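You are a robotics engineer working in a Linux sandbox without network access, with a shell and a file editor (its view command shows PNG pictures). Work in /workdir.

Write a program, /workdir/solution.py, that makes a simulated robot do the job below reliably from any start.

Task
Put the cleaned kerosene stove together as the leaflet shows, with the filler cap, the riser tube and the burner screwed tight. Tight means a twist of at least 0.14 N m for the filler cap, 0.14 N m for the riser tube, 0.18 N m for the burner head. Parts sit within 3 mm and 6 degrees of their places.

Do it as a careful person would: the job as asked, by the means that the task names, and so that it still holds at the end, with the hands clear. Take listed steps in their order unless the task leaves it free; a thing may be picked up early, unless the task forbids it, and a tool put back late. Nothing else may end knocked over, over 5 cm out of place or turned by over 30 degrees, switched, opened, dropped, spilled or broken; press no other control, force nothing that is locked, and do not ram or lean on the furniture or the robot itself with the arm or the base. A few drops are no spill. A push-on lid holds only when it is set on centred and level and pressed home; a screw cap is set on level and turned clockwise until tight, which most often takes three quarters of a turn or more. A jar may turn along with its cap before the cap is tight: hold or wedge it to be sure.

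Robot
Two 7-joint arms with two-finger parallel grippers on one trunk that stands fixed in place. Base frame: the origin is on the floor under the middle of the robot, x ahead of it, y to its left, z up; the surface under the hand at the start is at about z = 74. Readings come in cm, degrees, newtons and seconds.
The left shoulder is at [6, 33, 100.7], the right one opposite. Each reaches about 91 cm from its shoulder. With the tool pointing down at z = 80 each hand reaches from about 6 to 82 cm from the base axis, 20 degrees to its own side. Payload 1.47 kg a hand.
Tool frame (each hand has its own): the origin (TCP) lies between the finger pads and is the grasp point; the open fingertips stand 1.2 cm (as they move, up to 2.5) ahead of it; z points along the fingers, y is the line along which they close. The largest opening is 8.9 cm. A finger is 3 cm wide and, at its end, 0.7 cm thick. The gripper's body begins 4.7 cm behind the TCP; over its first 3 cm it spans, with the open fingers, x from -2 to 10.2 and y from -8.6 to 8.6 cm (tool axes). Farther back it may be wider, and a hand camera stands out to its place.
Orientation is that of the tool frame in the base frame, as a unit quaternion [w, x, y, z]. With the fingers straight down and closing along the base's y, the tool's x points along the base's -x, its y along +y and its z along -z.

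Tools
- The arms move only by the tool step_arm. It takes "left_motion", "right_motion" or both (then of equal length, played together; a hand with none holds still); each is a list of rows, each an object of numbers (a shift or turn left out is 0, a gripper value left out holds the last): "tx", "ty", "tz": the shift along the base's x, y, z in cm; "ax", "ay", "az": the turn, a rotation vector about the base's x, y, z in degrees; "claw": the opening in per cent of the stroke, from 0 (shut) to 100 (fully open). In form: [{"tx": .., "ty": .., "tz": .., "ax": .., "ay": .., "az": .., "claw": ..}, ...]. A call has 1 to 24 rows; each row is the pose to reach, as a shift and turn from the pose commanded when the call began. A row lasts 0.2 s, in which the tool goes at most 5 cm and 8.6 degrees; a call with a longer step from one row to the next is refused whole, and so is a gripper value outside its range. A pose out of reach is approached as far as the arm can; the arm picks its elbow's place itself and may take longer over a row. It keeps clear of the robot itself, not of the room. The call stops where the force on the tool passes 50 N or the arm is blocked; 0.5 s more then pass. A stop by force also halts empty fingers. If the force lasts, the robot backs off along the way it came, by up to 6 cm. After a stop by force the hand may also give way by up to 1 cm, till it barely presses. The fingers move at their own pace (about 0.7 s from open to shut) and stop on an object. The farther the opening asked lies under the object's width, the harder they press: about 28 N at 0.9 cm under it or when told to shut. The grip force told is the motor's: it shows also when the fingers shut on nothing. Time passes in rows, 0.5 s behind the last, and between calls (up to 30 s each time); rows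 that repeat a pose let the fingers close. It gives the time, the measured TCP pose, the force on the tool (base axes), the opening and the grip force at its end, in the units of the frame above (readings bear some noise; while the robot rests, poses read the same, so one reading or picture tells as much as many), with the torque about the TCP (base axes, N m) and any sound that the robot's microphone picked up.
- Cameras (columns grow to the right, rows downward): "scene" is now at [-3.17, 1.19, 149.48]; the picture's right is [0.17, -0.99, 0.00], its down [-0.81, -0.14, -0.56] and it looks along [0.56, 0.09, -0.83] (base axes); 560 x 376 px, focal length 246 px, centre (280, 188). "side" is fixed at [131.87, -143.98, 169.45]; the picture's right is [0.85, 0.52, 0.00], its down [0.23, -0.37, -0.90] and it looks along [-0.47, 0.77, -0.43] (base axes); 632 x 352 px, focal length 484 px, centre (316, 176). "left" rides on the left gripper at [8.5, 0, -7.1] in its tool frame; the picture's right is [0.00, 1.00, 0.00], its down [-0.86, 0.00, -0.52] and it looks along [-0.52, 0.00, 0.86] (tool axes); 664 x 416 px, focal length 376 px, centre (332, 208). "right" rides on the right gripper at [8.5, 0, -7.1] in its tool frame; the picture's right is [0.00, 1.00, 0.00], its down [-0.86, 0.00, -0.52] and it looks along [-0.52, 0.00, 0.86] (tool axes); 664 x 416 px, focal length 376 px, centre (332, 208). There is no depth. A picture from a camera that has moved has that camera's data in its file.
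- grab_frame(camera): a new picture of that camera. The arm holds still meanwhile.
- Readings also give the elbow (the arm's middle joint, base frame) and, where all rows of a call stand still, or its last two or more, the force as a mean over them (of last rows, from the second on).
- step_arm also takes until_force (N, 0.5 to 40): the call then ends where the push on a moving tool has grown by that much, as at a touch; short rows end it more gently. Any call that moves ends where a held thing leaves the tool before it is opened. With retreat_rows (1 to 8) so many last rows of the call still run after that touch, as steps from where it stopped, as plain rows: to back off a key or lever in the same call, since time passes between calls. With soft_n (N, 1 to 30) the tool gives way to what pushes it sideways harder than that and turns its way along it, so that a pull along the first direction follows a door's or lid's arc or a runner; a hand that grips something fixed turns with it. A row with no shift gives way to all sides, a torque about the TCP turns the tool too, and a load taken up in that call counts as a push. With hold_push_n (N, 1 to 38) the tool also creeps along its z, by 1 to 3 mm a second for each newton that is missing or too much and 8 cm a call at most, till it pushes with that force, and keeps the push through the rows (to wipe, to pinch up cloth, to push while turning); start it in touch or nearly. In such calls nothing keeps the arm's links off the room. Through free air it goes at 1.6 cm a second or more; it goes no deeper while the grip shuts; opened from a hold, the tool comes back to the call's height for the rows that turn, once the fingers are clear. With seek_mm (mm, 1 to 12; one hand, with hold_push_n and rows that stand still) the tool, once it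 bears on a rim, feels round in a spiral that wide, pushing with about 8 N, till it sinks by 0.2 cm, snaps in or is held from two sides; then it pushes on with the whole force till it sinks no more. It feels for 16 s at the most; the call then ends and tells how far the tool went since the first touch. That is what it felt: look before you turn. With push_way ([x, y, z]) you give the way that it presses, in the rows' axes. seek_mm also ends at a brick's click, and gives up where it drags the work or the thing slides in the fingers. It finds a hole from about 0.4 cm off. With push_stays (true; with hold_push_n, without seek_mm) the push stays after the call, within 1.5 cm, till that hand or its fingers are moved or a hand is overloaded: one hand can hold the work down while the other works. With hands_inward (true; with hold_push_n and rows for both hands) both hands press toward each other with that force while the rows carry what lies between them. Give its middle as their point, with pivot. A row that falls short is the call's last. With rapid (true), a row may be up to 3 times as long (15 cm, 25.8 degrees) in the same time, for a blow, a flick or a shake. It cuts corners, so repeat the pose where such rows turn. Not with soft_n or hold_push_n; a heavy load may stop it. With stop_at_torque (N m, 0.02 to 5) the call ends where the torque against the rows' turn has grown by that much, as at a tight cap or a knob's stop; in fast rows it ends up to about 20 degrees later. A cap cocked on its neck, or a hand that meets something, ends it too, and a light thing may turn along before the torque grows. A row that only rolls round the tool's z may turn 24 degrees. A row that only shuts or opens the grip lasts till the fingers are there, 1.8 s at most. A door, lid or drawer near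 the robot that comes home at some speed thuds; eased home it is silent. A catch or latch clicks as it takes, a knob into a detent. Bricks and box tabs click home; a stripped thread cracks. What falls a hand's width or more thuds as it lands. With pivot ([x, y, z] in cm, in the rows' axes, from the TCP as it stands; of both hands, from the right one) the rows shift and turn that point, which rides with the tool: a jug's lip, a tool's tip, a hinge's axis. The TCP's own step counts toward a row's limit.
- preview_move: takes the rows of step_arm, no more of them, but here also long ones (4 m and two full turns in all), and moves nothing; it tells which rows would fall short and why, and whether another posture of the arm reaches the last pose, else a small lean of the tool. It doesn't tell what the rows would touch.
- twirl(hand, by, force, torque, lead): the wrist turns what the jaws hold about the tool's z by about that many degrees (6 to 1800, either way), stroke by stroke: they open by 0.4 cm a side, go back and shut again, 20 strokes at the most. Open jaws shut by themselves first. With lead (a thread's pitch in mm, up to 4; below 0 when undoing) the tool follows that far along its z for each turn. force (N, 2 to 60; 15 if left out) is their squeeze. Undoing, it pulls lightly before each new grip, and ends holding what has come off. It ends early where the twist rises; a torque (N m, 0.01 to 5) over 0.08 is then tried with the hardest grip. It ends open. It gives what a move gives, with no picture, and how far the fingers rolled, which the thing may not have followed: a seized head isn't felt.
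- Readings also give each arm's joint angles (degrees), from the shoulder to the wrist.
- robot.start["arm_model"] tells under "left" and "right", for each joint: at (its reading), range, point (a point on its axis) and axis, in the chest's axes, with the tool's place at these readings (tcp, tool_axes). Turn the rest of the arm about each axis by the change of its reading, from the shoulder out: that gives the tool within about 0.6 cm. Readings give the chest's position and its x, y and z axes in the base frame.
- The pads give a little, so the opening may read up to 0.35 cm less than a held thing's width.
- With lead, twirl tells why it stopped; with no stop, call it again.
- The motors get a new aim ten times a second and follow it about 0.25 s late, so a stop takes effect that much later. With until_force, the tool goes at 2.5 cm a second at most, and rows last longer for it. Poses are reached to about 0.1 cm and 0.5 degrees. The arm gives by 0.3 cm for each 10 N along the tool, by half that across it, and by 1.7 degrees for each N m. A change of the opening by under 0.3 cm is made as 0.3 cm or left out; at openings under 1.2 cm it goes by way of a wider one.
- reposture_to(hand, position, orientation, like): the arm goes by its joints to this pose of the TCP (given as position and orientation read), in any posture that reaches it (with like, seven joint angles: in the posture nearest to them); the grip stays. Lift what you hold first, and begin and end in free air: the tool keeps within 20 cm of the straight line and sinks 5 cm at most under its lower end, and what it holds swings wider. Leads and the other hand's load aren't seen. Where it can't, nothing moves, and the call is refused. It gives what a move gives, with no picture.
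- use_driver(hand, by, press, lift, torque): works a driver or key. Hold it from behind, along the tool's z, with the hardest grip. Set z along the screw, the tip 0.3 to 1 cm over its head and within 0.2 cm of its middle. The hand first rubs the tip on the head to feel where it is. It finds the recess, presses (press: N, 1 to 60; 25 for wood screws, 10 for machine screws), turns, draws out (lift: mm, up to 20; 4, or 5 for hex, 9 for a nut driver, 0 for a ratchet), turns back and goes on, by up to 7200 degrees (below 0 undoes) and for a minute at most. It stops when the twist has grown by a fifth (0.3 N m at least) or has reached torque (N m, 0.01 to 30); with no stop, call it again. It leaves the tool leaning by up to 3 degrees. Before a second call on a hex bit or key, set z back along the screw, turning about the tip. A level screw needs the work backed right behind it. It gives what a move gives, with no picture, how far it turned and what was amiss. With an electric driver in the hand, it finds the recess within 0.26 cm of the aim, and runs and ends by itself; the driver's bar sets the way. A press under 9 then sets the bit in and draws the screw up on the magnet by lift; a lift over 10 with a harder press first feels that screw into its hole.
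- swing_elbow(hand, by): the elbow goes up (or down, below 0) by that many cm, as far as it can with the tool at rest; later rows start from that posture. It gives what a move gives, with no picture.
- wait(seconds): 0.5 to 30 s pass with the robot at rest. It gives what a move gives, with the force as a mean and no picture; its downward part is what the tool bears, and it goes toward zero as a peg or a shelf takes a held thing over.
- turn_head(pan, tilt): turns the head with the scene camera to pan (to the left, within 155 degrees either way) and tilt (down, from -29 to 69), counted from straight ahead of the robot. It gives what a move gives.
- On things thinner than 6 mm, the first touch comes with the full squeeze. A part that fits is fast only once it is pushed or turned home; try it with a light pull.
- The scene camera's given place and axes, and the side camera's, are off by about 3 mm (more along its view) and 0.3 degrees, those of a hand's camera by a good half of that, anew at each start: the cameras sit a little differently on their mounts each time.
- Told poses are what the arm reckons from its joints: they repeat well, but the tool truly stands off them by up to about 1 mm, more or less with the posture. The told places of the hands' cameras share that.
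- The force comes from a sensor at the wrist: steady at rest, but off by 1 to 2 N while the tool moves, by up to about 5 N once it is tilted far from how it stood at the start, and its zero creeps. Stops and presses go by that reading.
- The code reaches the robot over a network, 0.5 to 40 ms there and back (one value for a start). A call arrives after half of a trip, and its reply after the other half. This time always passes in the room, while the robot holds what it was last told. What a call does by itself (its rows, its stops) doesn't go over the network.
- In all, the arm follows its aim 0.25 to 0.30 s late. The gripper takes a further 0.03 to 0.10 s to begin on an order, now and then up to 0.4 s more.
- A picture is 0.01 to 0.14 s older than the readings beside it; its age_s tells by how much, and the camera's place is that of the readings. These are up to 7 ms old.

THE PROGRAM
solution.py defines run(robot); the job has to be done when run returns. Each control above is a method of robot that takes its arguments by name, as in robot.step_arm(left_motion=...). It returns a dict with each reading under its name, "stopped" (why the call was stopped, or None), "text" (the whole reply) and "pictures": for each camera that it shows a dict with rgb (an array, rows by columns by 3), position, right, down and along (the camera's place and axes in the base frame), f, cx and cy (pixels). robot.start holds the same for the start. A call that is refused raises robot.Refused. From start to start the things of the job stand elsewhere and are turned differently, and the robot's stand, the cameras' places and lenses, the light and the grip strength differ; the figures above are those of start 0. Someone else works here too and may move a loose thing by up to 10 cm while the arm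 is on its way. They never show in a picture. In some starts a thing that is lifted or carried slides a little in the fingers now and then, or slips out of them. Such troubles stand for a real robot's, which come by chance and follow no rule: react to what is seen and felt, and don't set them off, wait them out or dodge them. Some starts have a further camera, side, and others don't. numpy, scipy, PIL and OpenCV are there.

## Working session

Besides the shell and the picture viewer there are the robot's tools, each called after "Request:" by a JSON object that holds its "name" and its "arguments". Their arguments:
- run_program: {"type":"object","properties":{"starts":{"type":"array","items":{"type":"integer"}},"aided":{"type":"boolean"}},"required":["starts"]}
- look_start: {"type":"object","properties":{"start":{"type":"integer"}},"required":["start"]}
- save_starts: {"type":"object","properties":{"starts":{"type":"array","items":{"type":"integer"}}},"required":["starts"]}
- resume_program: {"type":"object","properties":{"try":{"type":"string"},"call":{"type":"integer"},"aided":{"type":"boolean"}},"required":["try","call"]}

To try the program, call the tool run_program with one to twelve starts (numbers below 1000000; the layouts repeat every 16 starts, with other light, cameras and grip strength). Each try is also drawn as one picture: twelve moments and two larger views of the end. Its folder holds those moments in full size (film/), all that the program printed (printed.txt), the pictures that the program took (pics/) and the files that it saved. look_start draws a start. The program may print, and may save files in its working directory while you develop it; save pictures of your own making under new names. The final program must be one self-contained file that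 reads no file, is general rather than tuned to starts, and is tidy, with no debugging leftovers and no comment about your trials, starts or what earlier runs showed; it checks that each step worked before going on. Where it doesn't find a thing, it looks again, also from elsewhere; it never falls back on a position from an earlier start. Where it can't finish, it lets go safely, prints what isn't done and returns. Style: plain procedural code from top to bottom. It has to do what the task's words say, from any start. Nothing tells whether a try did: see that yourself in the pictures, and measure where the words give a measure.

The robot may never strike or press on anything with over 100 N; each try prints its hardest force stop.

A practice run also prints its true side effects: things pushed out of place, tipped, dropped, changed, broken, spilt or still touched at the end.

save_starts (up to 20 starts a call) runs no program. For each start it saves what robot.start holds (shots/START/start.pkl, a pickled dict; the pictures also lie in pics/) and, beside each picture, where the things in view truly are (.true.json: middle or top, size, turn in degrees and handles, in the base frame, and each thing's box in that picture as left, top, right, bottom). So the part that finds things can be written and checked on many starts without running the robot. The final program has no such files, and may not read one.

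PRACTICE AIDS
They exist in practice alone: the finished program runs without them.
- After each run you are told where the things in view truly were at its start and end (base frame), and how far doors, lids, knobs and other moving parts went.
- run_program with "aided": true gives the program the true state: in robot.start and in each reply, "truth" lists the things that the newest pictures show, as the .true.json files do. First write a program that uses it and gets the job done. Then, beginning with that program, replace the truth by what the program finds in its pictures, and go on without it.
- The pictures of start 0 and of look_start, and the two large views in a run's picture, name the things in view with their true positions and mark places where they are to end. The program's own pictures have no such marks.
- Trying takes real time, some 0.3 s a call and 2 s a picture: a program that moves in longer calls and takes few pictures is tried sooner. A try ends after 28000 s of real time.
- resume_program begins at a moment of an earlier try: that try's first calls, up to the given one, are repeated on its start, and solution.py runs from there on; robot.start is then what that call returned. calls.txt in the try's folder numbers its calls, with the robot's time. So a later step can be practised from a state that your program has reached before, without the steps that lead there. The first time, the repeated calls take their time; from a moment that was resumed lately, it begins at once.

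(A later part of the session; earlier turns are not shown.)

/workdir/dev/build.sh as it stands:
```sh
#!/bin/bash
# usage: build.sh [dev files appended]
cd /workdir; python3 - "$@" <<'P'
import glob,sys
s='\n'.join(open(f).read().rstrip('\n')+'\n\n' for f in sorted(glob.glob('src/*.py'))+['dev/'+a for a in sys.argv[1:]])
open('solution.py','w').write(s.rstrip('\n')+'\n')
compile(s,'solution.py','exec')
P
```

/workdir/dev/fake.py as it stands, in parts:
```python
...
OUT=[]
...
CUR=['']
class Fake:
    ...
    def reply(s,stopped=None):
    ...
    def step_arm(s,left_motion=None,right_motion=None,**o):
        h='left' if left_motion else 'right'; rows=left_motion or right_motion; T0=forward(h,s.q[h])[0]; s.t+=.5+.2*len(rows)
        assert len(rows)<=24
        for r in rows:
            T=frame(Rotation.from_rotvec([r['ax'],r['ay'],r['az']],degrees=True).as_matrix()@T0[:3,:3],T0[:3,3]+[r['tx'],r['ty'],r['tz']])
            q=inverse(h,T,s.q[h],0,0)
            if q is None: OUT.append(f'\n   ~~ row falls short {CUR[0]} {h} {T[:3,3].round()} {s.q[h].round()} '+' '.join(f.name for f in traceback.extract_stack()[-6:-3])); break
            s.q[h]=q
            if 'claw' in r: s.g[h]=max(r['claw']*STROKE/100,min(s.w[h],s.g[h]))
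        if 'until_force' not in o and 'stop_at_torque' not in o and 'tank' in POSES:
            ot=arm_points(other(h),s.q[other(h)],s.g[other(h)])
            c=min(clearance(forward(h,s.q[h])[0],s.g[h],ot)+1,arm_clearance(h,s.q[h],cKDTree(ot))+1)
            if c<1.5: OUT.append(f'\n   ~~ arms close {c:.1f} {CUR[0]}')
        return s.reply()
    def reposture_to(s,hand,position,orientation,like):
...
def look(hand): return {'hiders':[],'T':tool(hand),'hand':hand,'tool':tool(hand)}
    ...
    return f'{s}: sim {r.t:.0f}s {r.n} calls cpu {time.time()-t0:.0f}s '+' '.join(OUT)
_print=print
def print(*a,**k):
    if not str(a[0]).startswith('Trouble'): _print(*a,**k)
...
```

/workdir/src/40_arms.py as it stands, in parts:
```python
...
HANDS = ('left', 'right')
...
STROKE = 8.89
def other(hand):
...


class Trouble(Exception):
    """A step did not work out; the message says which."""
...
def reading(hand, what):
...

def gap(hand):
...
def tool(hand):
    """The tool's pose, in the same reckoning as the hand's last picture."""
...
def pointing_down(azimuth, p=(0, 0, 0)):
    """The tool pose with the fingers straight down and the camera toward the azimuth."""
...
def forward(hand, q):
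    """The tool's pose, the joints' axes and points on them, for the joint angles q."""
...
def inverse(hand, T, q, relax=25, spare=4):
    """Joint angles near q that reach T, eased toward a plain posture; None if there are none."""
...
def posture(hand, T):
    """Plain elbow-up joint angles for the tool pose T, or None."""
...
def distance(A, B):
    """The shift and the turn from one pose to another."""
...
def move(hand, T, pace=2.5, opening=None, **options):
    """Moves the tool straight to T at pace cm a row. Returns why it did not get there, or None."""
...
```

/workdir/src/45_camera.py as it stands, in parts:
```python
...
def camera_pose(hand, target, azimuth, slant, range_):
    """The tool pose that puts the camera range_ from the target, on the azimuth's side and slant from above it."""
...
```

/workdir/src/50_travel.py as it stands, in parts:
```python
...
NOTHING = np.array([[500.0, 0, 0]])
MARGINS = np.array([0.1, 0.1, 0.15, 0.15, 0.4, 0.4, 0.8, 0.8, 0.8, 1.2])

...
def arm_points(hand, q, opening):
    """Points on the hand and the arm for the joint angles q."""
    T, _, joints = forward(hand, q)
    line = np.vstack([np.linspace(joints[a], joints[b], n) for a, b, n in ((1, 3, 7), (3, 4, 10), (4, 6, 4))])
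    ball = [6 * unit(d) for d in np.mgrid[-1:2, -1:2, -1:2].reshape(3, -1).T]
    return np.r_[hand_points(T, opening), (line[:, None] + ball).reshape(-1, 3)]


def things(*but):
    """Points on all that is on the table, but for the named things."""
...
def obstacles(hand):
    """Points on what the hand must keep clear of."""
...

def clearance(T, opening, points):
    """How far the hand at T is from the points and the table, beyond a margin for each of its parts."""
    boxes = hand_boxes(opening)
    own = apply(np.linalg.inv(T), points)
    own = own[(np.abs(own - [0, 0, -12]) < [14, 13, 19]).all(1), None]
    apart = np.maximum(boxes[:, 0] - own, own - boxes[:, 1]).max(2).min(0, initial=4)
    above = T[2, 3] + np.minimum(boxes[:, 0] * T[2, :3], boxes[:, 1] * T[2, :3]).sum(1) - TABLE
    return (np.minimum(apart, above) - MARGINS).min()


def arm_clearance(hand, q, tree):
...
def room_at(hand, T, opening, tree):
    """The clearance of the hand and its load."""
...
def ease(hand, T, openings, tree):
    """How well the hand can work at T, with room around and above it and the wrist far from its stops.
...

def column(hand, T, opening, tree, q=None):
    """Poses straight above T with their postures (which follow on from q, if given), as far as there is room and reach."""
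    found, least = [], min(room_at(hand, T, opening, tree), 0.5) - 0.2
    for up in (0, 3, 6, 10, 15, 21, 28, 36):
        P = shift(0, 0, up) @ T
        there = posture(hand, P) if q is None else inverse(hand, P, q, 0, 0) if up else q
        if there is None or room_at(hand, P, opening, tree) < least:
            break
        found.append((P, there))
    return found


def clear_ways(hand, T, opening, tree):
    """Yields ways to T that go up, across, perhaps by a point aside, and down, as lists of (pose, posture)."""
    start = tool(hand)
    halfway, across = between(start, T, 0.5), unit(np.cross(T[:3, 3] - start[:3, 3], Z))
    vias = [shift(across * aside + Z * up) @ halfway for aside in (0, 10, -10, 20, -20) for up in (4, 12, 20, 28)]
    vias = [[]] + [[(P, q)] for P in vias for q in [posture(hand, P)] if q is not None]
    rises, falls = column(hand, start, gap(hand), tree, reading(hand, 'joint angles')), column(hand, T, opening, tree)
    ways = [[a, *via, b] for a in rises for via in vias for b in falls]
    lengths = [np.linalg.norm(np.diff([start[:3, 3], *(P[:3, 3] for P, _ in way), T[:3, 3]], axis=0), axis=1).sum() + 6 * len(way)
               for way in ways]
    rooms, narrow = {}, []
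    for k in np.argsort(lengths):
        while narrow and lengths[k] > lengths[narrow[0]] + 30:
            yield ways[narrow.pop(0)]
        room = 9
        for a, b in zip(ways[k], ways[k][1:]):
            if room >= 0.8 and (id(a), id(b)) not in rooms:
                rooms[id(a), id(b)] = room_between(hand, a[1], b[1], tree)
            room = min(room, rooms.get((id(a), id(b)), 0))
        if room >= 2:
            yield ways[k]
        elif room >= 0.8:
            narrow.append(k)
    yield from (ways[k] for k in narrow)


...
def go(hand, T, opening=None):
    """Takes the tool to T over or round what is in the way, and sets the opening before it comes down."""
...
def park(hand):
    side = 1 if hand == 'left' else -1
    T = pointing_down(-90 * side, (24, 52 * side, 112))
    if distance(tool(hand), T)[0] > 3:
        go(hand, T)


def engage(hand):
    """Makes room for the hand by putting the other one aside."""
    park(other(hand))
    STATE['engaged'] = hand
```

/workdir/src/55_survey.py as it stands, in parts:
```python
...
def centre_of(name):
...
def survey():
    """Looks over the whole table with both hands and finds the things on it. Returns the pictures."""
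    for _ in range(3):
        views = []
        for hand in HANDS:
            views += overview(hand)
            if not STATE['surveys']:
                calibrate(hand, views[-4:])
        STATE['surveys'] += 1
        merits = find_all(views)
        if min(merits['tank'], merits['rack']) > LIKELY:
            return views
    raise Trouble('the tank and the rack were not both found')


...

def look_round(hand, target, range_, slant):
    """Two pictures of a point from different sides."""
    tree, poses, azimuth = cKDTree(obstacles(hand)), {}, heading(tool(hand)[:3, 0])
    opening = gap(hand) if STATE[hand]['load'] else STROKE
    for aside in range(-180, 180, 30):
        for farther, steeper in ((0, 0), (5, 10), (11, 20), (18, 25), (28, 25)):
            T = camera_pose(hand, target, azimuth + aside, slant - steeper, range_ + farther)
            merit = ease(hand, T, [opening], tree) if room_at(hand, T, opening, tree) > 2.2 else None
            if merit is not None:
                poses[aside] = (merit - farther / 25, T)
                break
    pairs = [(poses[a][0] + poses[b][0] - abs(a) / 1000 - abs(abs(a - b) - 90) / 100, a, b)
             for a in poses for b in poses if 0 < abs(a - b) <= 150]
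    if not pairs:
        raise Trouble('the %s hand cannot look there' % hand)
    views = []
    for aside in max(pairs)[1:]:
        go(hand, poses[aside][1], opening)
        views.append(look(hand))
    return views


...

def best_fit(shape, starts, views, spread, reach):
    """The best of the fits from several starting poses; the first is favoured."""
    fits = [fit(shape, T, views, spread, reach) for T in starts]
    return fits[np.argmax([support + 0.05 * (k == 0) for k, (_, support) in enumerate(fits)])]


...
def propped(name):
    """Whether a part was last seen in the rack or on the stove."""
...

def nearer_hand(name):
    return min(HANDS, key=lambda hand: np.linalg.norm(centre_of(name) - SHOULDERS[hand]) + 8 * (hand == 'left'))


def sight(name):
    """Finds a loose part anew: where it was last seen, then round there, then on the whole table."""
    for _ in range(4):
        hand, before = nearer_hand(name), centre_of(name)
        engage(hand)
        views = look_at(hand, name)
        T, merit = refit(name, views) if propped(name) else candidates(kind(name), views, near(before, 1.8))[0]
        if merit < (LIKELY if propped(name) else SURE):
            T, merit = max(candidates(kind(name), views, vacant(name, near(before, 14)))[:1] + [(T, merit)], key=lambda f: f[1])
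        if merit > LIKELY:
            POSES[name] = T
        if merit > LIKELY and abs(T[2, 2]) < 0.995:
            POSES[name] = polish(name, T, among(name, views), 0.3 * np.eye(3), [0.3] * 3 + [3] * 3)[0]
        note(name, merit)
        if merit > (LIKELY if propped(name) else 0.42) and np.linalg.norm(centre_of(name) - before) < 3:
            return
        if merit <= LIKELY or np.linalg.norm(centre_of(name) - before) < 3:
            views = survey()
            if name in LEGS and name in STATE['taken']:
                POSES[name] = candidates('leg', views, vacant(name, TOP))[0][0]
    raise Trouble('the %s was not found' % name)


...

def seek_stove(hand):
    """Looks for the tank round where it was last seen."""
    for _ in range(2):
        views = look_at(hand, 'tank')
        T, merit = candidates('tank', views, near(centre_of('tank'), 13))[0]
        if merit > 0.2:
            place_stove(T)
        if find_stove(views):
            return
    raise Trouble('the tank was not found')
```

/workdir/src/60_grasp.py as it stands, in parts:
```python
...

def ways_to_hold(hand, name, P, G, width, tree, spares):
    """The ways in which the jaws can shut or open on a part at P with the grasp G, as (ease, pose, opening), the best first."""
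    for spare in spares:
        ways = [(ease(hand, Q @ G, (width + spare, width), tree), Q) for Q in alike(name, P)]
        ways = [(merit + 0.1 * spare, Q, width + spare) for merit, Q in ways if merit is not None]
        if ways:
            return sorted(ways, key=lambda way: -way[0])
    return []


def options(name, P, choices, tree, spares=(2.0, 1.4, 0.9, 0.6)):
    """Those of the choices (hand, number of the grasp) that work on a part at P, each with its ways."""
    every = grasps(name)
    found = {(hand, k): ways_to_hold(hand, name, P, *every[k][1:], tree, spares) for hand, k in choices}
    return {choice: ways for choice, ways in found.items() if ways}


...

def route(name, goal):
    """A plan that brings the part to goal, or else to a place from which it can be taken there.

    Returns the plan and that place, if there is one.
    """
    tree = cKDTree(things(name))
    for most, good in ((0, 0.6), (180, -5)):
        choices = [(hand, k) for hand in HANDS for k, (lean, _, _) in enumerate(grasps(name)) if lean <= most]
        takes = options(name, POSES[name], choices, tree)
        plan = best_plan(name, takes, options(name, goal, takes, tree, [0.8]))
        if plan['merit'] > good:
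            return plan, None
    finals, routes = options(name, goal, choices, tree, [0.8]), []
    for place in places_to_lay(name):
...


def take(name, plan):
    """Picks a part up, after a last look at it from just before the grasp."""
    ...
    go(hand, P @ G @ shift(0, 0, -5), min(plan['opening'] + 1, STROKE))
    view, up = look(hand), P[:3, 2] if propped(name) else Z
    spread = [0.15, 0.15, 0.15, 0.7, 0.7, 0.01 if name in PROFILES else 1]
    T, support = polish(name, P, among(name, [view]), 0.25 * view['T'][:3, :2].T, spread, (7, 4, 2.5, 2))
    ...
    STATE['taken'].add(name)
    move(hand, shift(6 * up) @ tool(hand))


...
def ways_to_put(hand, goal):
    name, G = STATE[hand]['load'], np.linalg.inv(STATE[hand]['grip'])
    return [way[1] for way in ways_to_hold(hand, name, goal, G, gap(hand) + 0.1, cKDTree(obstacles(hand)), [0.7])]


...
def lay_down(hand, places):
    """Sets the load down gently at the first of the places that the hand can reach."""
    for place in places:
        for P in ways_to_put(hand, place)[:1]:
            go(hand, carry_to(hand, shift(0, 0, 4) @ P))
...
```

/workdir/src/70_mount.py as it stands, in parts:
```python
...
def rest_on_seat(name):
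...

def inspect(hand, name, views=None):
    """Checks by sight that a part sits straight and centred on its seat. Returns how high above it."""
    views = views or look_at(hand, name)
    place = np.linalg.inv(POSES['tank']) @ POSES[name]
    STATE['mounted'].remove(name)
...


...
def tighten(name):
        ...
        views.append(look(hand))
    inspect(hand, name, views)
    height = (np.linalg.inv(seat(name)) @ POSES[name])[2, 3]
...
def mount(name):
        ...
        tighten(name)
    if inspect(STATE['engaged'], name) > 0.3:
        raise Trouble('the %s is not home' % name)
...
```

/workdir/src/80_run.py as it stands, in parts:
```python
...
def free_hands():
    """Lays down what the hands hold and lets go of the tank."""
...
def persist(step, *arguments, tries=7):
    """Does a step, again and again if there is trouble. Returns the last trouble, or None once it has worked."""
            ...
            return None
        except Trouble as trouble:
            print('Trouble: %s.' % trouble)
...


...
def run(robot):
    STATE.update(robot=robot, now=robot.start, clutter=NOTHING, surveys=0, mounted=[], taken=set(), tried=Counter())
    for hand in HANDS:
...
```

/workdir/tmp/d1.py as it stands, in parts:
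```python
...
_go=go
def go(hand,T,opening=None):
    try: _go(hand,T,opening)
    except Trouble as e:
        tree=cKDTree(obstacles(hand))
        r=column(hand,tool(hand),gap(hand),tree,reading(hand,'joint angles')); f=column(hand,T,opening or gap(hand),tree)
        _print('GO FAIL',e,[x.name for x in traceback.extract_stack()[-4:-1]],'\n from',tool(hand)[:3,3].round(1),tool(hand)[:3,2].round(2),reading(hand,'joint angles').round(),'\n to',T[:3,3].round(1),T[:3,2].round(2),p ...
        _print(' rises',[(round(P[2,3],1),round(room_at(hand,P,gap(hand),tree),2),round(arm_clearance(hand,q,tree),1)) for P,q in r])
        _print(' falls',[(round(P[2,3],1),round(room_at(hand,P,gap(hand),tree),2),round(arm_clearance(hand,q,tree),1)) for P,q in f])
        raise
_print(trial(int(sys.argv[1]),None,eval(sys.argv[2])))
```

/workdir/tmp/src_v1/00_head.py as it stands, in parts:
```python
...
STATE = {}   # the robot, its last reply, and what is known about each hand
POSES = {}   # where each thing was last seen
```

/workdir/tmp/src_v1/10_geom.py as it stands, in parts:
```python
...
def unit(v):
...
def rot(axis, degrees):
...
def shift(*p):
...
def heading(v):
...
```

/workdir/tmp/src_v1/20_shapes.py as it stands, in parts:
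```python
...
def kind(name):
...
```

```bash
cd /workdir && cp -r src tmp/src_v2 && python3 - <<'E'
import re
def sub(f,a,b,n=1):
    s=open('src/'+f).read(); assert s.count(a)>=1,(f,a); 
    if n==1: assert s.count(a)==1,(f,a,s.count(a))
    open('src/'+f,'w').write(s.replace(a,b))
# travel
sub('50_travel.py',"for a, b, n in ((1, 3, 7), (3, 4, 10), (4, 6, 4))])","for a, b, n in ((1, 3, 7), (3, 4, 10), (4, 6, 4))] +\n                     [np.linspace(joints[1], joints[1] - 25 * Z, 6)])")
sub('50_travel.py','''def clearance(T, opening, points):''','''def surroundings(hand, *but):
    """A search tree of what the hand must keep clear of once the other one is parked, but for the named things."""
    return cKDTree(np.r_[things(*but), arm_points(other(hand), posture(other(hand), PARKED[other(hand)]), STROKE)])


def clearance(T, opening, points):''')
sub('50_travel.py','''MARGINS = np''','''PARKED = {'left': pointing_down(-90, (24, 52, 112)), 'right': pointing_down(90, (24, -52, 112))}
MARGINS = np''')
sub('50_travel.py','''    side = 1 if hand == 'left' else -1
    T = pointing_down(-90 * side, (24, 52 * side, 112))
    if distance(tool(hand), T)[0] > 3:
        go(hand, T)
''','''    if distance(tool(hand), PARKED[hand])[0] > 3:
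        go(hand, PARKED[hand])
''')
sub('50_travel.py','''    park(other(hand))
    STATE['engaged'] = hand''','''    park(other(hand))
    STATE['engaged'] = hand''')
# survey
s=open('src/55_survey.py').read()
a=s.index('def look_round('); b=s.index('def best_fit(')
s=s[:a]+'''def viewpoints(hand, name):
    """Two tool poses from which the hand sees a thing from different sides, and their merit, which is -9 if there are none."""
    range_, slant = {'pan ring': (32, 30), 'leg': (30, 45), 'tank': (34, 25)}.get(kind(name), (22, 35))
    tree, poses, azimuth = surroundings(hand), {}, heading(tool(hand)[:3, 0])
    opening = gap(hand) if STATE[hand]['load'] else STROKE
    for aside in range(-180, 180, 30):
        for cost, (farther, flatter) in enumerate(((0, 0), (5, -10), (0, 15), (11, -20), (8, 20), (0, 30), (18, -25), (28, -25))):
            T = camera_pose(hand, centre_of(name), azimuth + aside, slant + flatter, range_ + farther)
            merit = ease(hand, T, [opening], tree) if room_at(hand, T, opening, tree) > 2.2 else None
            if merit is not None:
                poses[aside] = (merit - cost / 8, T)
                break
    pairs = [(poses[a][0] + poses[b][0] - abs(a) / 1000 - abs(abs(a - b) - 90) / 100, a, b)
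             for a in poses for b in poses if 0 < abs(a - b) <= 150]
    merit, *sides = max(pairs, default=[-9])
    return merit, [poses[aside][1] for aside in sides]


def look_at(name):
    """Two pictures of a thing from different sides, taken by the hand that is best placed."""
    plans = {hand: viewpoints(hand, name) for hand in HANDS}
    hand = max(HANDS, key=lambda hand: plans[hand][0] + 0.3 * (hand == STATE['engaged']))
    if not plans[hand][1]:
        raise Trouble('neither hand can look at the %s' % name)
    engage(hand)
    views = []
    for T in plans[hand][1]:
        go(hand, T, None if STATE[hand]['load'] else STROKE)
        views.append(look(hand))
    return views


'''+s[b:]
a=s.index('def nearer_hand('); b=s.index('def sight(')
s=s[:a]+s[b:]
s=s.replace('''        hand, before = nearer_hand(name), centre_of(name)
        engage(hand)
        views = look_at(hand, name)
''','''        views, before = look_at(name), centre_of(name)
''')
s=s.replace("def seek_stove(hand):","def seek_stove():").replace("views = look_at(hand, 'tank')","views = look_at('tank')")
open('src/55_survey.py','w').write(s)
# grasp
sub('60_grasp.py','''def ways_to_hold(''','''def way_out(P):
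    """The direction in which a part at P is lifted."""
    return P[:3, 2] if P[2, 2] > 0.7 else Z


def ways_to_hold(''')
sub('60_grasp.py','''        ways = [(merit + 0.1 * spare, Q, width + spare) for merit, Q in ways if merit is not None]
''','''        ways = [(merit + 0.1 * spare, Q, width + spare) for merit, Q in ways
                if merit is not None and posture(hand, shift(7.5 * way_out(P)) @ Q @ G) is not None]
''')
sub('60_grasp.py',"def options(name, P, choices, tree, spares","def options(name, P, choices, trees, spares")
sub('60_grasp.py',"*every[k][1:], tree, spares)","*every[k][1:], trees[hand], spares)")
s=open('src/60_grasp.py').read()
a=s.index('def route('); b=s.index('def take(')
s=s[:a]+s[a:b].replace("tree = cKDTree(things(name))","trees = {hand: surroundings(hand, name) for hand in HANDS}").replace(", tree",", trees")+s[b:]
open('src/60_grasp.py','w').write(s)
sub('60_grasp.py',"    view, up = look(hand), P[:3, 2] if propped(name) else Z\n","    view = look(hand)\n")
sub('60_grasp.py',"move(hand, shift(6 * up) @ tool(hand))","move(hand, shift(6 * way_out(T)) @ tool(hand))")
sub('60_grasp.py',"gap(hand) + 0.1, cKDTree(obstacles(hand)), [0.7])","gap(hand) + 0.1, surroundings(hand), [0.7])")
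sub('60_grasp.py','''    for place in places:
        for P in ways_to_put''','''    engage(hand)
    for place in places:
        for P in ways_to_put''')
# mount
sub('70_mount.py','''    for _ in range(3):
        ways = ways_to_put(hand, rest_on_seat(name))''','''    for _ in range(3):
        engage(hand)
        ways = ways_to_put(hand, rest_on_seat(name))''')
sub('70_mount.py',"seek_stove(hand)","seek_stove()",2)
sub('70_mount.py',"def inspect(hand, name, views=None):","def inspect(name, views):")
sub('70_mount.py',"    views = views or look_at(hand, name)\n","")
sub('70_mount.py',"inspect(hand, name, views)","inspect(name, views)")
sub('70_mount.py',"inspect(STATE['engaged'], name)","inspect(name, look_at(name))")
sub('80_run.py',"tried=Counter())","tried=Counter(), engaged='right')")
E
sed -n '/^def arm_points/,/^def things/p' src/50_travel.py
export OMP_NUM_THREADS=1; (timeout 570 python3 dev/fake.py "[0,7,2,3,4]" > tmp/o0.txt 2>&1 &) ; timeout 570 python3 dev/fake.py "[1,13,5,6,8]"; sleep 5; cat tmp/o0.txt
```

```text
def arm_points(hand, q, opening):
    """Points on the hand and the arm for the joint angles q."""
    T, _, joints = forward(hand, q)
    line = np.vstack([np.linspace(joints[a], joints[b], n) for a, b, n in ((1, 3, 7), (3, 4, 10), (4, 6, 4))] +
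                     [np.linspace(joints[1], joints[1] - 25 * Z, 6)])
    ball = [6 * unit(d) for d in np.mgrid[-1:2, -1:2, -1:2].reshape(3, -1).T]
    return np.r_[hand_points(T, opening), (line[:, None] + ball).reshape(-1, 3)]


def things(*but):
1: sim 703s 423 calls cpu 124s <l180> [riser t r m0.45 w2.64 t7 L90 VIA] [riser t r m0.18 w2.64 t35 L55] 
   ~~ arms close 1.2 riser tube <r180> <r180>
13: sim 708s 417 calls cpu 133s <r180> <l180> [burner  r m0.26 w5.36 t45 L135 VIA] 
   ~~ arms close 1.3 burner head [burner  l m0.17 w5.36 t67 L50] <l180>
5: sim 677s 406 calls cpu 69s <l180> [riser t r m-0.04 w2.64 t39 L55] <l180> <l180>
0: sim 684s 403 calls cpu 78s <l180> <l180> <l180>
7: sim 704s 410 calls cpu 93s <l180> [riser t l m0.01 w2.64 t40 L55] <l180> <l180>
2: sim 667s 400 calls cpu 71s <r180> <l180> <r180> 
   ~~ arms close 1.3 flame ring
3: sim 686s 406 calls cpu 73s <l180> 
   ~~ arms close 1.0 filler cap 
   ~~ arms close 1.0 filler cap 
   ~~ arms close 1.3 riser tube <l180> <l180> 
   ~~ arms close 1.3 flame ringTraceback (most recent call last):
  File "/workdir/dev/fake.py", line 77, in <module>
    for s in eval(sys.argv[1]): print(trial(s),flush=True)
                                      ~~~~~^^^
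  File "/workdir/dev/fake.py", line 70, in trial
    if persist(mount,name,tries=3): OUT.append('\n   FAILED '+name); free_hands(); POSES[name]=seat(name); STATE['mounted']=list(ORDER[:ORDER.index(name)+1])
                                                                     ~~~~~~~~~~^^
  File "/workdir/src/80_run.py", line 11, in free_hands
    lay_down(hand, places_to_lay(STATE[hand]['load']))
    ~~~~~~~~^^^^^^^^^^^^^^^^^^^^^^^^^^^^^^^^^^^^^^^^^^
  File "/workdir/src/60_grasp.py", line 194, in lay_down
    go(hand, carry_to(hand, shift(0, 0, 4) @ P))
    ~~^^^^^^^^^^^^^^^^^^^^^^^^^^^^^^^^^^^^^^^^^^
  File "/workdir/src/50_travel.py", line 156, in go
    raise Trouble('the %s hand has no clear way' % hand)
Trouble: the left hand has no clear way
```

```bash
cd /workdir && export OMP_NUM_THREADS=1 && python3 - <<'E'
s=open('dev/fake.py').read()
s=s.replace("""            if c<1.5: OUT.append(f'\\n   ~~ arms close {c:.1f} {CUR[0]}')""","""            if c<1.5: OUT.append(f'\\n   ~~ arms close {c:.1f} {CUR[0]} {h} {forward(h,s.q[h])[0][:3,3].round()} {forward(other(h),s.q[other(h)])[0][:3,3].round()} hand {clearance(forward(h,s.q[h])[0],s.g[h],ot):.1f} '+' '.join(f.name for f in traceback.extract_stack()[-8:-4]))""")
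s=s.replace("""_print=print
""","""_go=go
def go(hand,T,opening=None):
    try: _go(hand,T,opening)
    except Trouble as e:
        tree=cKDTree(obstacles(hand))
        r=column(hand,tool(hand),gap(hand),tree,reading(hand,'joint angles')); f=column(hand,T,opening or gap(hand),tree)
        g=lambda c:[(round(float(P[2,3]),1),round(float(room_at(hand,P,gap(hand),tree)),2),round(float(arm_clearance(hand,q,tree)),1)) for P,q in c]
        OUT.append(f"\\n   GO FAIL {[x.name for x in traceback.extract_stack()[-4:-1]]} from {tool(hand)[:3,3].round(1)} {tool(hand)[:3,2].round(2)} {reading(hand,'joint angles').round()} to {T[:3,3].round(1)} {T[:3,2].round(2)} {posture(hand,T)}\\n      rises {g(r)}\\n      falls {g(f)}")
        raise
_print=print
""")
s=s.replace("OUT.append('\\n   FAILED '+name); free_hands(); POSES","OUT.append('\\n   FAILED '+name); [STATE[h].update({'load':None,'holds tank':False}) for h in HANDS]; POSES")
open('dev/fake.py','w').write(s)
E
(timeout 570 python3 dev/fake.py "[4,3,9,10,11]" > tmp/o0.txt 2>&1 &) ; timeout 570 python3 dev/fake.py "[6,8,12,14,15]"; sleep 5; cat tmp/o0.txt
```

```text
6: sim 295s 171 calls cpu 64s <r180> 
   GO FAIL ['mount', 'put', 'aim'] from [57.3 40.2 87.9] [-0.23 -0.29 -0.93] [-15.  28.   2.  94.  13.  76.  34.] to [37.6 12.5 91.9] [ 0.43 -0.53 -0.73] [ 50.34 -32.31 -11.75 168.17  66.54   3.1   39.43]
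      rises [(87.9, -0.29, 4.7)]
      falls [(91.9, 2.65, 21.8), (94.9, 2.8, 24.8), (97.9, 2.8, 27.8), (101.9, 2.8, 31.8), (106.9, 2.8, 36.8), (112.9, 2.8, 42.6), (119.9, 2.8, 43.5), (127.9, 2.8, 45.1)] 
   !! the left hand has no clear way 
   GO FAIL ['mount', 'put', 'aim'] from [57.3 40.2 87.9] [-0.23 -0.29 -0.93] [-15.  28.   2.  94.  13.  76.  34.] to [37.6 12.5 91.9] [ 0.43 -0.53 -0.73] [ 50.34 -32.31 -11.75 168.17  66.54   3.1   39.43]
      rises [(87.9, -0.29, 4.7)]
      falls [(91.9, 2.65, 21.8), (94.9, 2.8, 24.8), (97.9, 2.8, 27.8), (101.9, 2.8, 31.8), (106.9, 2.8, 36.8), (112.9, 2.8, 42.6), (119.9, 2.8, 43.5), (127.9, 2.8, 45.1)] 
   !! the left hand has no clear way 
   GO FAIL ['persist', 'free_hands', 'lay_down'] from [57.3 40.2 87.9] [-0.23 -0.29 -0.93] [-15.  28.   2.  94.  13.  76.  34.] to [65.9  1.6 85.6] [ 0.32  0.56 -0.77] [ 42.66  55.31  -4.82  58.69 -36.45  76.92 -68.35]
      rises [(87.9, -0.29, 4.7)]
      falls [(85.6, 2.8, 6.3), (88.6, 2.8, 6.3), (91.6, 2.8, 6.3), (95.6, 2.8, 7.1), (100.6, 2.8, 9.4)] 
   !! the left hand has no clear way 
   FAILED pump plunger 
   GO FAIL ['pick_up', 'sight', 'look_at'] from [57.3 40.2 87.9] [-0.23 -0.29 -0.93] [-15.  28.   2.  94.  13.  76.  34.] to [ 41.3 -19.9  87.5] [-0.04 -0.05 -1.  ] [ 54.73  36.43   0.45  81.49   3.95  60.98 105.44]
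      rises [(87.9, -0.29, 4.7)]
      falls [(87.5, 2.8, 21.4), (90.5, 2.8, 24.4), (93.5, 2.8, 27.4), (97.5, 2.8, 31.4), (102.5, 2.8, 36.4), (108.5, 2.8, 38.5)] 
   !! the left hand has no clear way 
   GO FAIL ['pick_up', 'sight', 'look_at'] from [57.3 40.2 87.9] [-0.23 -0.29 -0.93] [-15.  28.   2.  94.  13.  76.  34.] to [ 41.3 -19.9  87.5] [-0.04 -0.05 -1.  ] [ 54.73  36.43   0.45  81.49   3.95  60.98 105.44]
      rises [(87.9, -0.29, 4.7)]
      falls [(87.5, 2.8, 21.4), (90.5, 2.8, 24.4), (93.5, 2.8, 27.4), (97.5, 2.8, 31.4), (102.5, 2.8, 36.4), (108.5, 2.8, 38.5)] 
   !! the left hand has no clear way 
   GO FAIL ['pick_up', 'sight', 'look_at'] from [57.3 40.2 87.9] [-0.23 -0.29 -0.93] [-15.  28.   2.  94.  13.  76.  34.] to [ 41.3 -19.9  87.5] [-0.04 -0.05 -1.  ] [ 54.73  36.43   0.45  81.49   3.95  60.98 105.44]
      rises [(87.9, -0.29, 4.7)]
      falls [(87.5, 2.8, 21.4), (90.5, 2.8, 24.4), (93.5, 2.8, 27.4), (97.5, 2.8, 31.4), (102.5, 2.8, 36.4), (108.5, 2.8, 38.5)] 
   !! the left hand has no clear way 
   FAILED riser tube 
   GO FAIL ['pick_up', 'sight', 'look_at'] from [57.3 40.2 87.9] [-0.23 -0.29 -0.93] [-15.  28.   2.  94.  13.  76.  34.] to [ 40.1 -13.5  86.9] [-0.04 -0.05 -1.  ] [ 52.19  25.2    0.39 100.24   4.47  53.65 102.16]
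      rises [(87.9, -0.29, 4.7)]
      falls [(86.9, 2.8, 20.9), (89.9, 2.8, 23.9), (92.9, 2.8, 26.9), (96.9, 2.8, 30.9), (101.9, 2.8, 35.9), (107.9, 2.8, 41.9), (114.9, 2.8, 43.6)] 
   !! the left hand has no clear way 
   GO FAIL ['pick_up', 'sight', 'look_at'] from [57.3 40.2 87.9] [-0.23 -0.29 -0.93] [-15.  28.   2.  94.  13.  76.  34.] to [ 40.1 -13.5  86.9] [-0.04 -0.05 -1.  ] [ 52.19  25.2    0.39 100.24   4.47  53.65 102.16]
      rises [(87.9, -0.29, 4.7)]
      falls [(86.9, 2.8, 20.9), (89.9, 2.8, 23.9), (92.9, 2.8, 26.9), (96.9, 2.8, 30.9), (101.9, 2.8, 35.9), (107.9, 2.8, 41.9), (114.9, 2.8, 43.6)] 
   !! the left hand has no clear way 
   GO FAIL ['pick_up', 'sight', 'look_at'] from [57.3 40.2 87.9] [-0.23 -0.29 -0.93] [-15.  28.   2.  94.  13.  76.  34.] to [ 40.1 -13.5  86.9] [-0.04 -0.05 -1.  ] [ 52.19  25.2    0.39 100.24   4.47  53.65 102.16]
      rises [(87.9, -0.29, 4.7)]
      falls [(86.9, 2.8, 20.9), (89.9, 2.8, 23.9), (92.9, 2.8, 26.9), (96.9, 2.8, 30.9), (101.9, 2.8, 35.9), (107.9, 2.8, 41.9), (114.9, 2.8, 43.6)] 
   !! the left hand has no clear way 
   FAILED spirit cup 
   GO FAIL ['pick_up', 'sight', 'look_at'] from [57.3 40.2 87.9] [-0.23 -0.29 -0.93] [-15.  28.   2.  94.  13.  76.  34.] to [38.9 -1.1 88.8] [-0.04 -0.05 -1.  ] [ 44.43   5.97   0.11 123.8    5.05  49.89  93.53]
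      rises [(87.9, -0.29, 4.7)]
      falls [(88.8, 2.8, 22.7), (91.8, 2.8, 25.7), (94.8, 2.8, 28.7), (98.8, 2.8, 32.7), (103.8, 2.8, 37.7), (109.8, 2.8, 43.7), (116.8, 2.8, 48.8), (124.8, 2.8, 47.1)] 
   !! the left hand has no clear way 
   GO FAIL ['pick_up', 'sight', 'look_at'] from [57.3 40.2 87.9] [-0.23 -0.29 -0.93] [-15.  28.   2.  94.  13.  76.  34.] to [38.9 -1.1 88.8] [-0.04 -0.05 -1.  ] [ 44.43   5.97   0.11 123.8    5.05  49.89  93.53]
      rises [(87.9, -0.29, 4.7)]
      falls [(88.8, 2.8, 22.7), (91.8, 2.8, 25.7), (94.8, 2.8, 28.7), (98.8, 2.8, 32.7), (103.8, 2.8, 37.7), (109.8, 2.8, 43.7), (116.8, 2.8, 48.8), (124.8, 2.8, 47.1)] 
   !! the left hand has no clear way 
   GO FAIL ['pick_up', 'sight', 'look_at'] from [57.3 40.2 87.9] [-0.23 -0.29 -0.93] [-15.  28.   2.  94.  13.  76.  34.] to [38.9 -1.1 88.8] [-0.04 -0.05 -1.  ] [ 44.43   5.97   0.11 123.8    5.05  49.89  93.53]
      rises [(87.9, -0.29, 4.7)]
      falls [(88.8, 2.8, 22.7), (91.8, 2.8, 25.7), (94.8, 2.8, 28.7), (98.8, 2.8, 32.7), (103.8, 2.8, 37.7), (109.8, 2.8, 43.7), (116.8, 2.8, 48.8), (124.8, 2.8, 47.1)] 
   !! the left hand has no clear way 
   FAILED burner head 
   GO FAIL ['pick_up', 'sight', 'look_at'] from [57.3 40.2 87.9] [-0.23 -0.29 -0.93] [-15.  28.   2.  94.  13.  76.  34.] to [57.9 -0.5 86.7] [-0.04 -0.05 -1.  ] [31.17 34.35  0.45 85.91  4.17 60.23 81.7 ]
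      rises [(87.9, -0.29, 4.7)]
      falls [(86.7, 2.8, 10.0), (89.7, 2.8, 10.6), (92.7, 2.8, 11.2), (96.7, 2.8, 12.7), (101.7, 2.8, 35.6), (107.7, 2.8, 41.0)] 
   !! the left hand has no clear way 
   GO FAIL ['pick_up', 'sight', 'look_at'] from [57.3 40.2 87.9] [-0.23 -0.29 -0.93] [-15.  28.   2.  94.  13.  76.  34.] to [57.9 -0.5 86.7] [-0.04 -0.05 -1.  ] [31.17 34.35  0.45 85.91  4.17 60.23 81.7 ]
      rises [(87.9, -0.29, 4.7)]
      falls [(86.7, 2.8, 10.0), (89.7, 2.8, 10.6), (92.7, 2.8, 11.2), (96.7, 2.8, 12.7), (101.7, 2.8, 35.6), (107.7, 2.8, 41.0)] 
   !! the left hand has no clear way 
   GO FAIL ['pick_up', 'sight', 'look_at'] from [57.3 40.2 87.9] [-0.23 -0.29 -0.93] [-15.  28.   2.  94.  13.  76.  34.] to [57.9 -0.5 86.7] [-0.04 -0.05 -1.  ] [31.17 34.35  0.45 85.91  4.17 60.23 81.7 ]
      rises [(87.9, -0.29, 4.7)]
      falls [(86.7, 2.8, 10.0), (89.7, 2.8, 10.6), (92.7, 2.8, 11.2), (96.7, 2.8, 12.7), (101.7, 2.8, 35.6), (107.7, 2.8, 41.0)] 
   !! the left hand has no clear way 
   FAILED flame ring 
   GO FAIL ['pick_up', 'sight', 'look_at'] from [57.3 40.2 87.9] [-0.23 -0.29 -0.93] [-15.  28.   2.  94.  13.  76.  34.] to [ 47.5 -14.7  87.4] [-0.04 -0.05 -1.  ] [47.34 36.01  0.45 82.17  4.07 61.21 98.  ]
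      rises [(87.9, -0.29, 4.7)]
      falls [(87.4, 2.8, 21.4), (90.4, 2.8, 24.4), (93.4, 2.8, 27.4), (97.4, 2.8, 31.4), (102.4, 2.8, 36.4), (108.4, 2.8, 39.0)] 
   !! the left hand has no clear way 
   GO FAIL ['pick_up', 'sight', 'look_at'] from [57.3 40.2 87.9] [-0.23 -0.29 -0.93] [-15.  28.   2.  94.  13.  76.  34.] to [ 47.5 -14.7  87.4] [-0.04 -0.05 -1.  ] [47.34 36.01  0.45 82.17  4.07 61.21 98.  ]
      rises [(87.9, -0.29, 4.7)]
      falls [(87.4, 2.8, 21.4), (90.4, 2.8, 24.4), (93.4, 2.8, 27.4), (97.4, 2.8, 31.4), (102.4, 2.8, 36.4), (108.4, 2.8, 39.0)] 
   !! the left hand has no clear way 
   GO FAIL ['pick_up', 'sight', 'look_at'] from [57.3 40.2 87.9] [-0.23 -0.29 -0.93] [-15.  28.   2.  94.  13.  76.  34.] to [ 47.5 -14.7  87.4] [-0.04 -0.05 -1.  ] [47.34 36.01  0.45 82.17  4.07 61.21 98.  ]
      rises [(87.9, -0.29, 4.7)]
      falls [(87.4, 2.8, 21.4), (90.4, 2.8, 24.4), (93.4, 2.8, 27.4), (97.4, 2.8, 31.4), (102.4, 2.8, 36.4), (108.4, 2.8, 39.0)] 
   !! the left hand has no clear way 
   FAILED flame cap 
   GO FAIL ['pick_up', 'sight', 'look_at'] from [57.3 40.2 87.9] [-0.23 -0.29 -0.93] [-15.  28.   2.  94.  13.  76.  34.] to [ 55.5  45.9 100.5] [ 0.09 -0.22 -0.97] [-20.74   6.12   0.25 104.33  14.8   69.76  86.58]
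      rises [(87.9, -0.29, 4.7)]
      falls [(100.5, 2.8, 34.1), (103.5, 2.8, 37.1), (106.5, 2.8, 40.1), (110.5, 2.8, 44.1), (115.5, 2.8, 47.9), (121.5, 2.8, 46.6)] 
   !! the left hand has no clear way 
   GO FAIL ['pick_up', 'sight', 'look_at'] from [57.3 40.2 87.9] [-0.23 -0.29 -0.93] [-15.  28.   2.  94.  13.  76.  34.] to [ 55.5  45.9 100.5] [ 0.09 -0.22 -0.97] [-20.74   6.12   0.25 104.33  14.8   69.76  86.58]
      rises [(87.9, -0.29, 4.7)]
      falls [(100.5, 2.8, 34.1), (103.5, 2.8, 37.1), (106.5, 2.8, 40.1), (110.5, 2.8, 44.1), (115.5, 2.8, 47.9), (121.5, 2.8, 46.6)] 
   !! the left hand has no clear way 
   GO FAIL ['pick_up', 'sight', 'look_at'] from [57.3 40.2 87.9] [-0.23 -0.29 -0.93] [-15.  28.   2.  94.  13.  76.  34.] to [ 55.5  45.9 100.5] [ 0.09 -0.22 -0.97] [-20.74   6.12   0.25 104.33  14.8   69.76  86.58]
      rises [(87.9, -0.29, 4.7)]
      falls [(100.5, 2.8, 34.1), (103.5, 2.8, 37.1), (106.5, 2.8, 40.1), (110.5, 2.8, 44.1), (115.5, 2.8, 47.9), (121.5, 2.8, 46.6)] 
   !! the left hand has no clear way 
   FAILED first leg
8: sim 670s 400 calls cpu 72s <l180> <l180> <r180> 
   ~~ arms close 1.4 burner head right [47. 14. 93.] [40.  6. 80.] hand 2.8 persist mount mount tighten 
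   ~~ arms close 1.4 burner head right [47. 14. 93.] [40.  6. 80.] hand 2.8 persist mount mount tighten 
   ~~ arms close 1.3 burner head right [47. 14. 93.] [40.  6. 80.] hand 2.8 persist mount mount tighten 
   ~~ arms close 1.3 burner head right [47. 14. 92.] [40.  6. 80.] hand 2.8 persist mount mount tighten
12: sim 680s 404 calls cpu 66s <l180> <r180> <r180> 
   ~~ arms close 1.4 flame ring left [65. -1. 77.] [ 24. -52. 112.] hand 0.4 mount pick_up take take
14: sim 684s 407 calls cpu 72s <l180> [riser t r m-0.35 w2.64 t71 L55] <l180> <r180> 
   ~~ arms close 1.1 flame ring left [44. -1. 77.] [ 24. -52. 112.] hand 0.1 mount pick_up take take
15: sim 703s 417 calls cpu 94s <l180> 
   ~~ row falls short pump plunger left [57. 39. 91.] [-32.  -2.  23. 149. -14.  -7.  13.] go go move 
   GO FAIL ['pick_up', 'take', 'take'] from [56.7 38.8 91.4] [ 0.64  0.08 -0.77] [-32.  -2.  23. 149. -14.  -7.  13.] to [56.8 38.8 85.4] [ 0.64  0.08 -0.76] [ -4.77   9.57  -0.45 149.79   4.11 -19.49  -2.23]
      rises [(91.4, 2.8, 8.0), (94.4, 2.8, 10.2), (97.4, 2.8, 12.7), (101.4, 2.8, 31.9), (106.4, 2.8, 36.9), (112.4, 2.8, 42.9), (119.4, 2.8, 48.9), (127.4, 2.8, 49.2)]
      falls [(85.4, 2.47, 4.5), (88.4, 2.8, 6.0), (91.4, 2.8, 8.0), (95.4, 2.8, 11.0), (100.4, 2.8, 30.9), (106.4, 2.8, 36.9), (113.4, 2.8, 43.9), (121.4, 2.8, 49.0)] 
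   !! the left hand met something on its way [riser t r m-0.02 w2.64 t39 L55] 
   ~~ arms close 1.3 riser tube right [ 41. -39.  77.] [ 24.  52. 112.] hand 0.3 mount pick_up take take <l180> <l180> 
   ~~ arms close 1.4 flame ring right [ 62. -11.  77.] [ 24.  52. 112.] hand 0.4 mount pick_up take take
4: sim 665s 406 calls cpu 92s <l180> [riser t l m0.17 w2.64 t50 L45] <l180> <l180>
3: sim 686s 406 calls cpu 77s <l180> 
   ~~ arms close 1.0 filler cap right [41. 15. 79.] [ 24.  52. 112.] hand 0.0 mount tighten hold_tank hold_tank 
   ~~ arms close 1.0 filler cap right [41. 15. 79.] [ 24.  52. 112.] hand 0.0 mount mount tighten release_tank 
   ~~ arms close 1.3 riser tube right [ 39. -37.  77.] [ 24.  52. 112.] hand 0.3 mount pick_up take take <l180> <l180> 
   ~~ arms close 1.3 flame ring left [48. -6. 77.] [ 24. -52. 112.] hand 0.3 mount pick_up take take
9: sim 695s 420 calls cpu 80s <l120> 
   ~~ arms close 1.3 pump plunger left [52. 52. 77.] [ 24. -52. 112.] hand 0.3 mount pick_up take take [riser t r m0.1 w2.64 t27 L65] <l180> <l180>
10: sim 685s 403 calls cpu 82s <l180> <r180> 
   ~~ arms close 1.5 riser tube right [53. 10. 86.] [43.  4. 80.] hand 2.8 persist mount mount tighten 
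   ~~ arms close 1.4 riser tube right [53. 10. 86.] [43.  4. 80.] hand 2.8 persist mount mount tighten 
   ~~ arms close 1.4 riser tube right [53. 10. 86.] [43.  4. 80.] hand 2.8 persist mount mount tighten 
   ~~ arms close 1.3 riser tube right [53. 10. 86.] [43.  4. 80.] hand 2.8 persist mount mount tighten <r180>
```

```bash
cd /workdir && export OMP_NUM_THREADS=1 && python3 - <<'E'
def sub(f,a,b,n=1):
    s=open(f).read(); assert s.count(a)>=1,(f,a); 
    if n==1: assert s.count(a)==1,(f,a,s.count(a))
    open(f,'w').write(s.replace(a,b))
s=open('src/50_travel.py').read()
a=s.index('def column('); b=s.index('def clear_ways(')
s=s[:a]+'''def exits(hand, T, opening, tree, q=None):
    """Poses straight above T, and from a tight spot also aslant, as far as there is room and reach.

    Each comes with its posture, which follows on from q if that is given.
    """
    found, room = [], room_at(hand, T, opening, tree)
    aslant = [-T[:3, 2]] + [unit(rot(Z, a) @ X + 0.5 * Z) for a in range(0, 360, 60)]
    for way, lengths in [(Z, (0, 3, 6, 10, 15, 21, 28, 36))] + [(way, (1.5, 3, 5)) for way in aslant if room < 0.8]:
        for length in lengths:
            P = shift(length * way) @ T
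            there = posture(hand, P) if q is None else inverse(hand, P, q, 0, 0) if length else q
            if there is None or room_at(hand, P, opening, tree) < min(room, 0.5) - 0.2:
                break
            found.append((P, there))
    return found


'''+s[b:]
s=s.replace("column(hand","exits(hand")
open('src/50_travel.py','w').write(s)
sub('src/60_grasp.py','''        ways = [(merit + 0.1 * spare, Q, width + spare) for merit, Q in ways
                if merit is not None and posture(hand, shift(7.5 * way_out(P)) @ Q @ G) is not None]
''','''        ways = [(merit + 0.1 * spare, Q, width + spare) for merit, Q in ways
                if merit is not None and can_lift(hand, Q @ G, way_out(P), width, tree)]
''')
sub('src/60_grasp.py','''def ways_to_hold(''','''def can_lift(hand, T, way, width, tree):
    return (all(clearance(shift(length * way) @ T, width, tree.data) > least for length, least in ((2, 0), (4, 0.3), (6, 0.8), (9, 0.8)))
            and posture(hand, shift(7.5 * way) @ T) is not None)


def ways_to_hold(''')
s=open('dev/fake.py').read()
s=s.replace("column(hand","exits(hand")
s=s.replace("c=min(clearance(forward(h,s.q[h])[0],s.g[h],ot)+1,","c=min(clearance(shift(0,0,50)@forward(h,s.q[h])[0],s.g[h],ot+50*Z)+1,").replace("if c<1.5:","if c<1.1:")
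s=s.replace("if persist(mount,name,tries=3): OUT.append('\\n   FAILED '+name);","if persist(mount,name,tries=3): OUT.append('\\n   FAILED '+name); r.q={h:posture(h,PARKED[h]) for h in HANDS}; STATE['now']=r.reply();")
open('dev/fake.py','w').write(s)
E
(timeout 570 python3 dev/fake.py "[6,11,0,1,2,3]" > tmp/o0.txt 2>&1 &) ; timeout 570 python3 dev/fake.py "[15,14,13,9,7]"; sleep 25; cat tmp/o0.txt
```

```text
15: sim 703s 417 calls cpu 121s <l180> 
   ~~ row falls short pump plunger left [57. 39. 91.] [-32.  -2.  23. 149. -14.  -7.  13.] go go move 
   GO FAIL ['pick_up', 'take', 'take'] from [56.7 38.8 91.4] [ 0.64  0.08 -0.77] [-32.  -2.  23. 149. -14.  -7.  13.] to [56.8 38.8 85.4] [ 0.64  0.08 -0.76] [ -4.77   9.57  -0.45 149.79   4.11 -19.49  -2.23]
      rises [(91.4, 2.8, 8.0), (94.4, 2.8, 10.2), (97.4, 2.8, 12.7), (101.4, 2.8, 31.9), (106.4, 2.8, 36.9), (112.4, 2.8, 42.9), (119.4, 2.8, 48.9), (127.4, 2.8, 49.2)]
      falls [(85.4, 2.47, 4.5), (88.4, 2.8, 6.0), (91.4, 2.8, 8.0), (95.4, 2.8, 11.0), (100.4, 2.8, 30.9), (106.4, 2.8, 36.9), (113.4, 2.8, 43.9), (121.4, 2.8, 49.0)] 
   !! the left hand met something on its way [riser t r m-0.02 w2.64 t39 L55] <l180> <l180>
14: sim 683s 407 calls cpu 83s <l180> [riser t r m-0.35 w2.64 t71 L55] <l180> <r180>
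13: sim 708s 417 calls cpu 165s <r180> <l180> [burner  r m0.26 w5.36 t45 L135 VIA] [burner  l m0.17 w5.36 t67 L50] <l180>
9: sim 692s 419 calls cpu 87s <l120> [riser t r m0.1 w2.64 t27 L65] <l180> <l180>
7: sim 701s 406 calls cpu 109s <l180> [riser t l m0.01 w2.64 t40 L55] <l180> <l180>
Still running in the background as job /tmp/bash_jobs.1000/4e217f79e071 (pid 3622).
```

```bash
cd /workdir && cat tmp/o0.txt; python3 - <<'E'
def sub(f,a,b,n=1):
    s=open(f).read(); assert s.count(a)>=1,(f,a); 
    if n==1: assert s.count(a)==1,(f,a,s.count(a))
    open(f,'w').write(s.replace(a,b))
sub('src/80_run.py',"except Trouble as trouble:","except (Trouble, STATE['robot'].Refused) as trouble:")
s=open('dev/dbg.py').read()
s+='''_roll = roll
def roll(hand, degrees, pace, **o):
    try: return _roll(hand, degrees, pace, **o)
    except STATE['robot'].Refused: return _roll(hand, degrees, 8.4, **o)
'''
open('dev/dbg.py','w').write(s)
E
dev/build.sh dbg.py
```

```text
6: sim 675s 397 calls cpu 104s <r180> [riser t l m0.03 w2.64 t38 L55] <l180> <l180>
11: sim 683s 413 calls cpu 102s <r180> <l150> <l180>
0: sim 684s 403 calls cpu 99s <l180> <l180> <l180>
1: sim 703s 423 calls cpu 144s <l180> [riser t r m0.45 w2.64 t7 L90 VIA] [riser t r m0.18 w2.64 t35 L55] <r180> <r180>
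2: sim 665s 399 calls cpu 86s <r180> <l180> <r180>
11: sim 683s 413 calls cpu 107s <r180> 
   ~~ arms close 1.4 pump plunger left [61. 41. 77.] [ 24. -52. 112.] hand 0.4 mount pick_up take take <l150> <l180>
```

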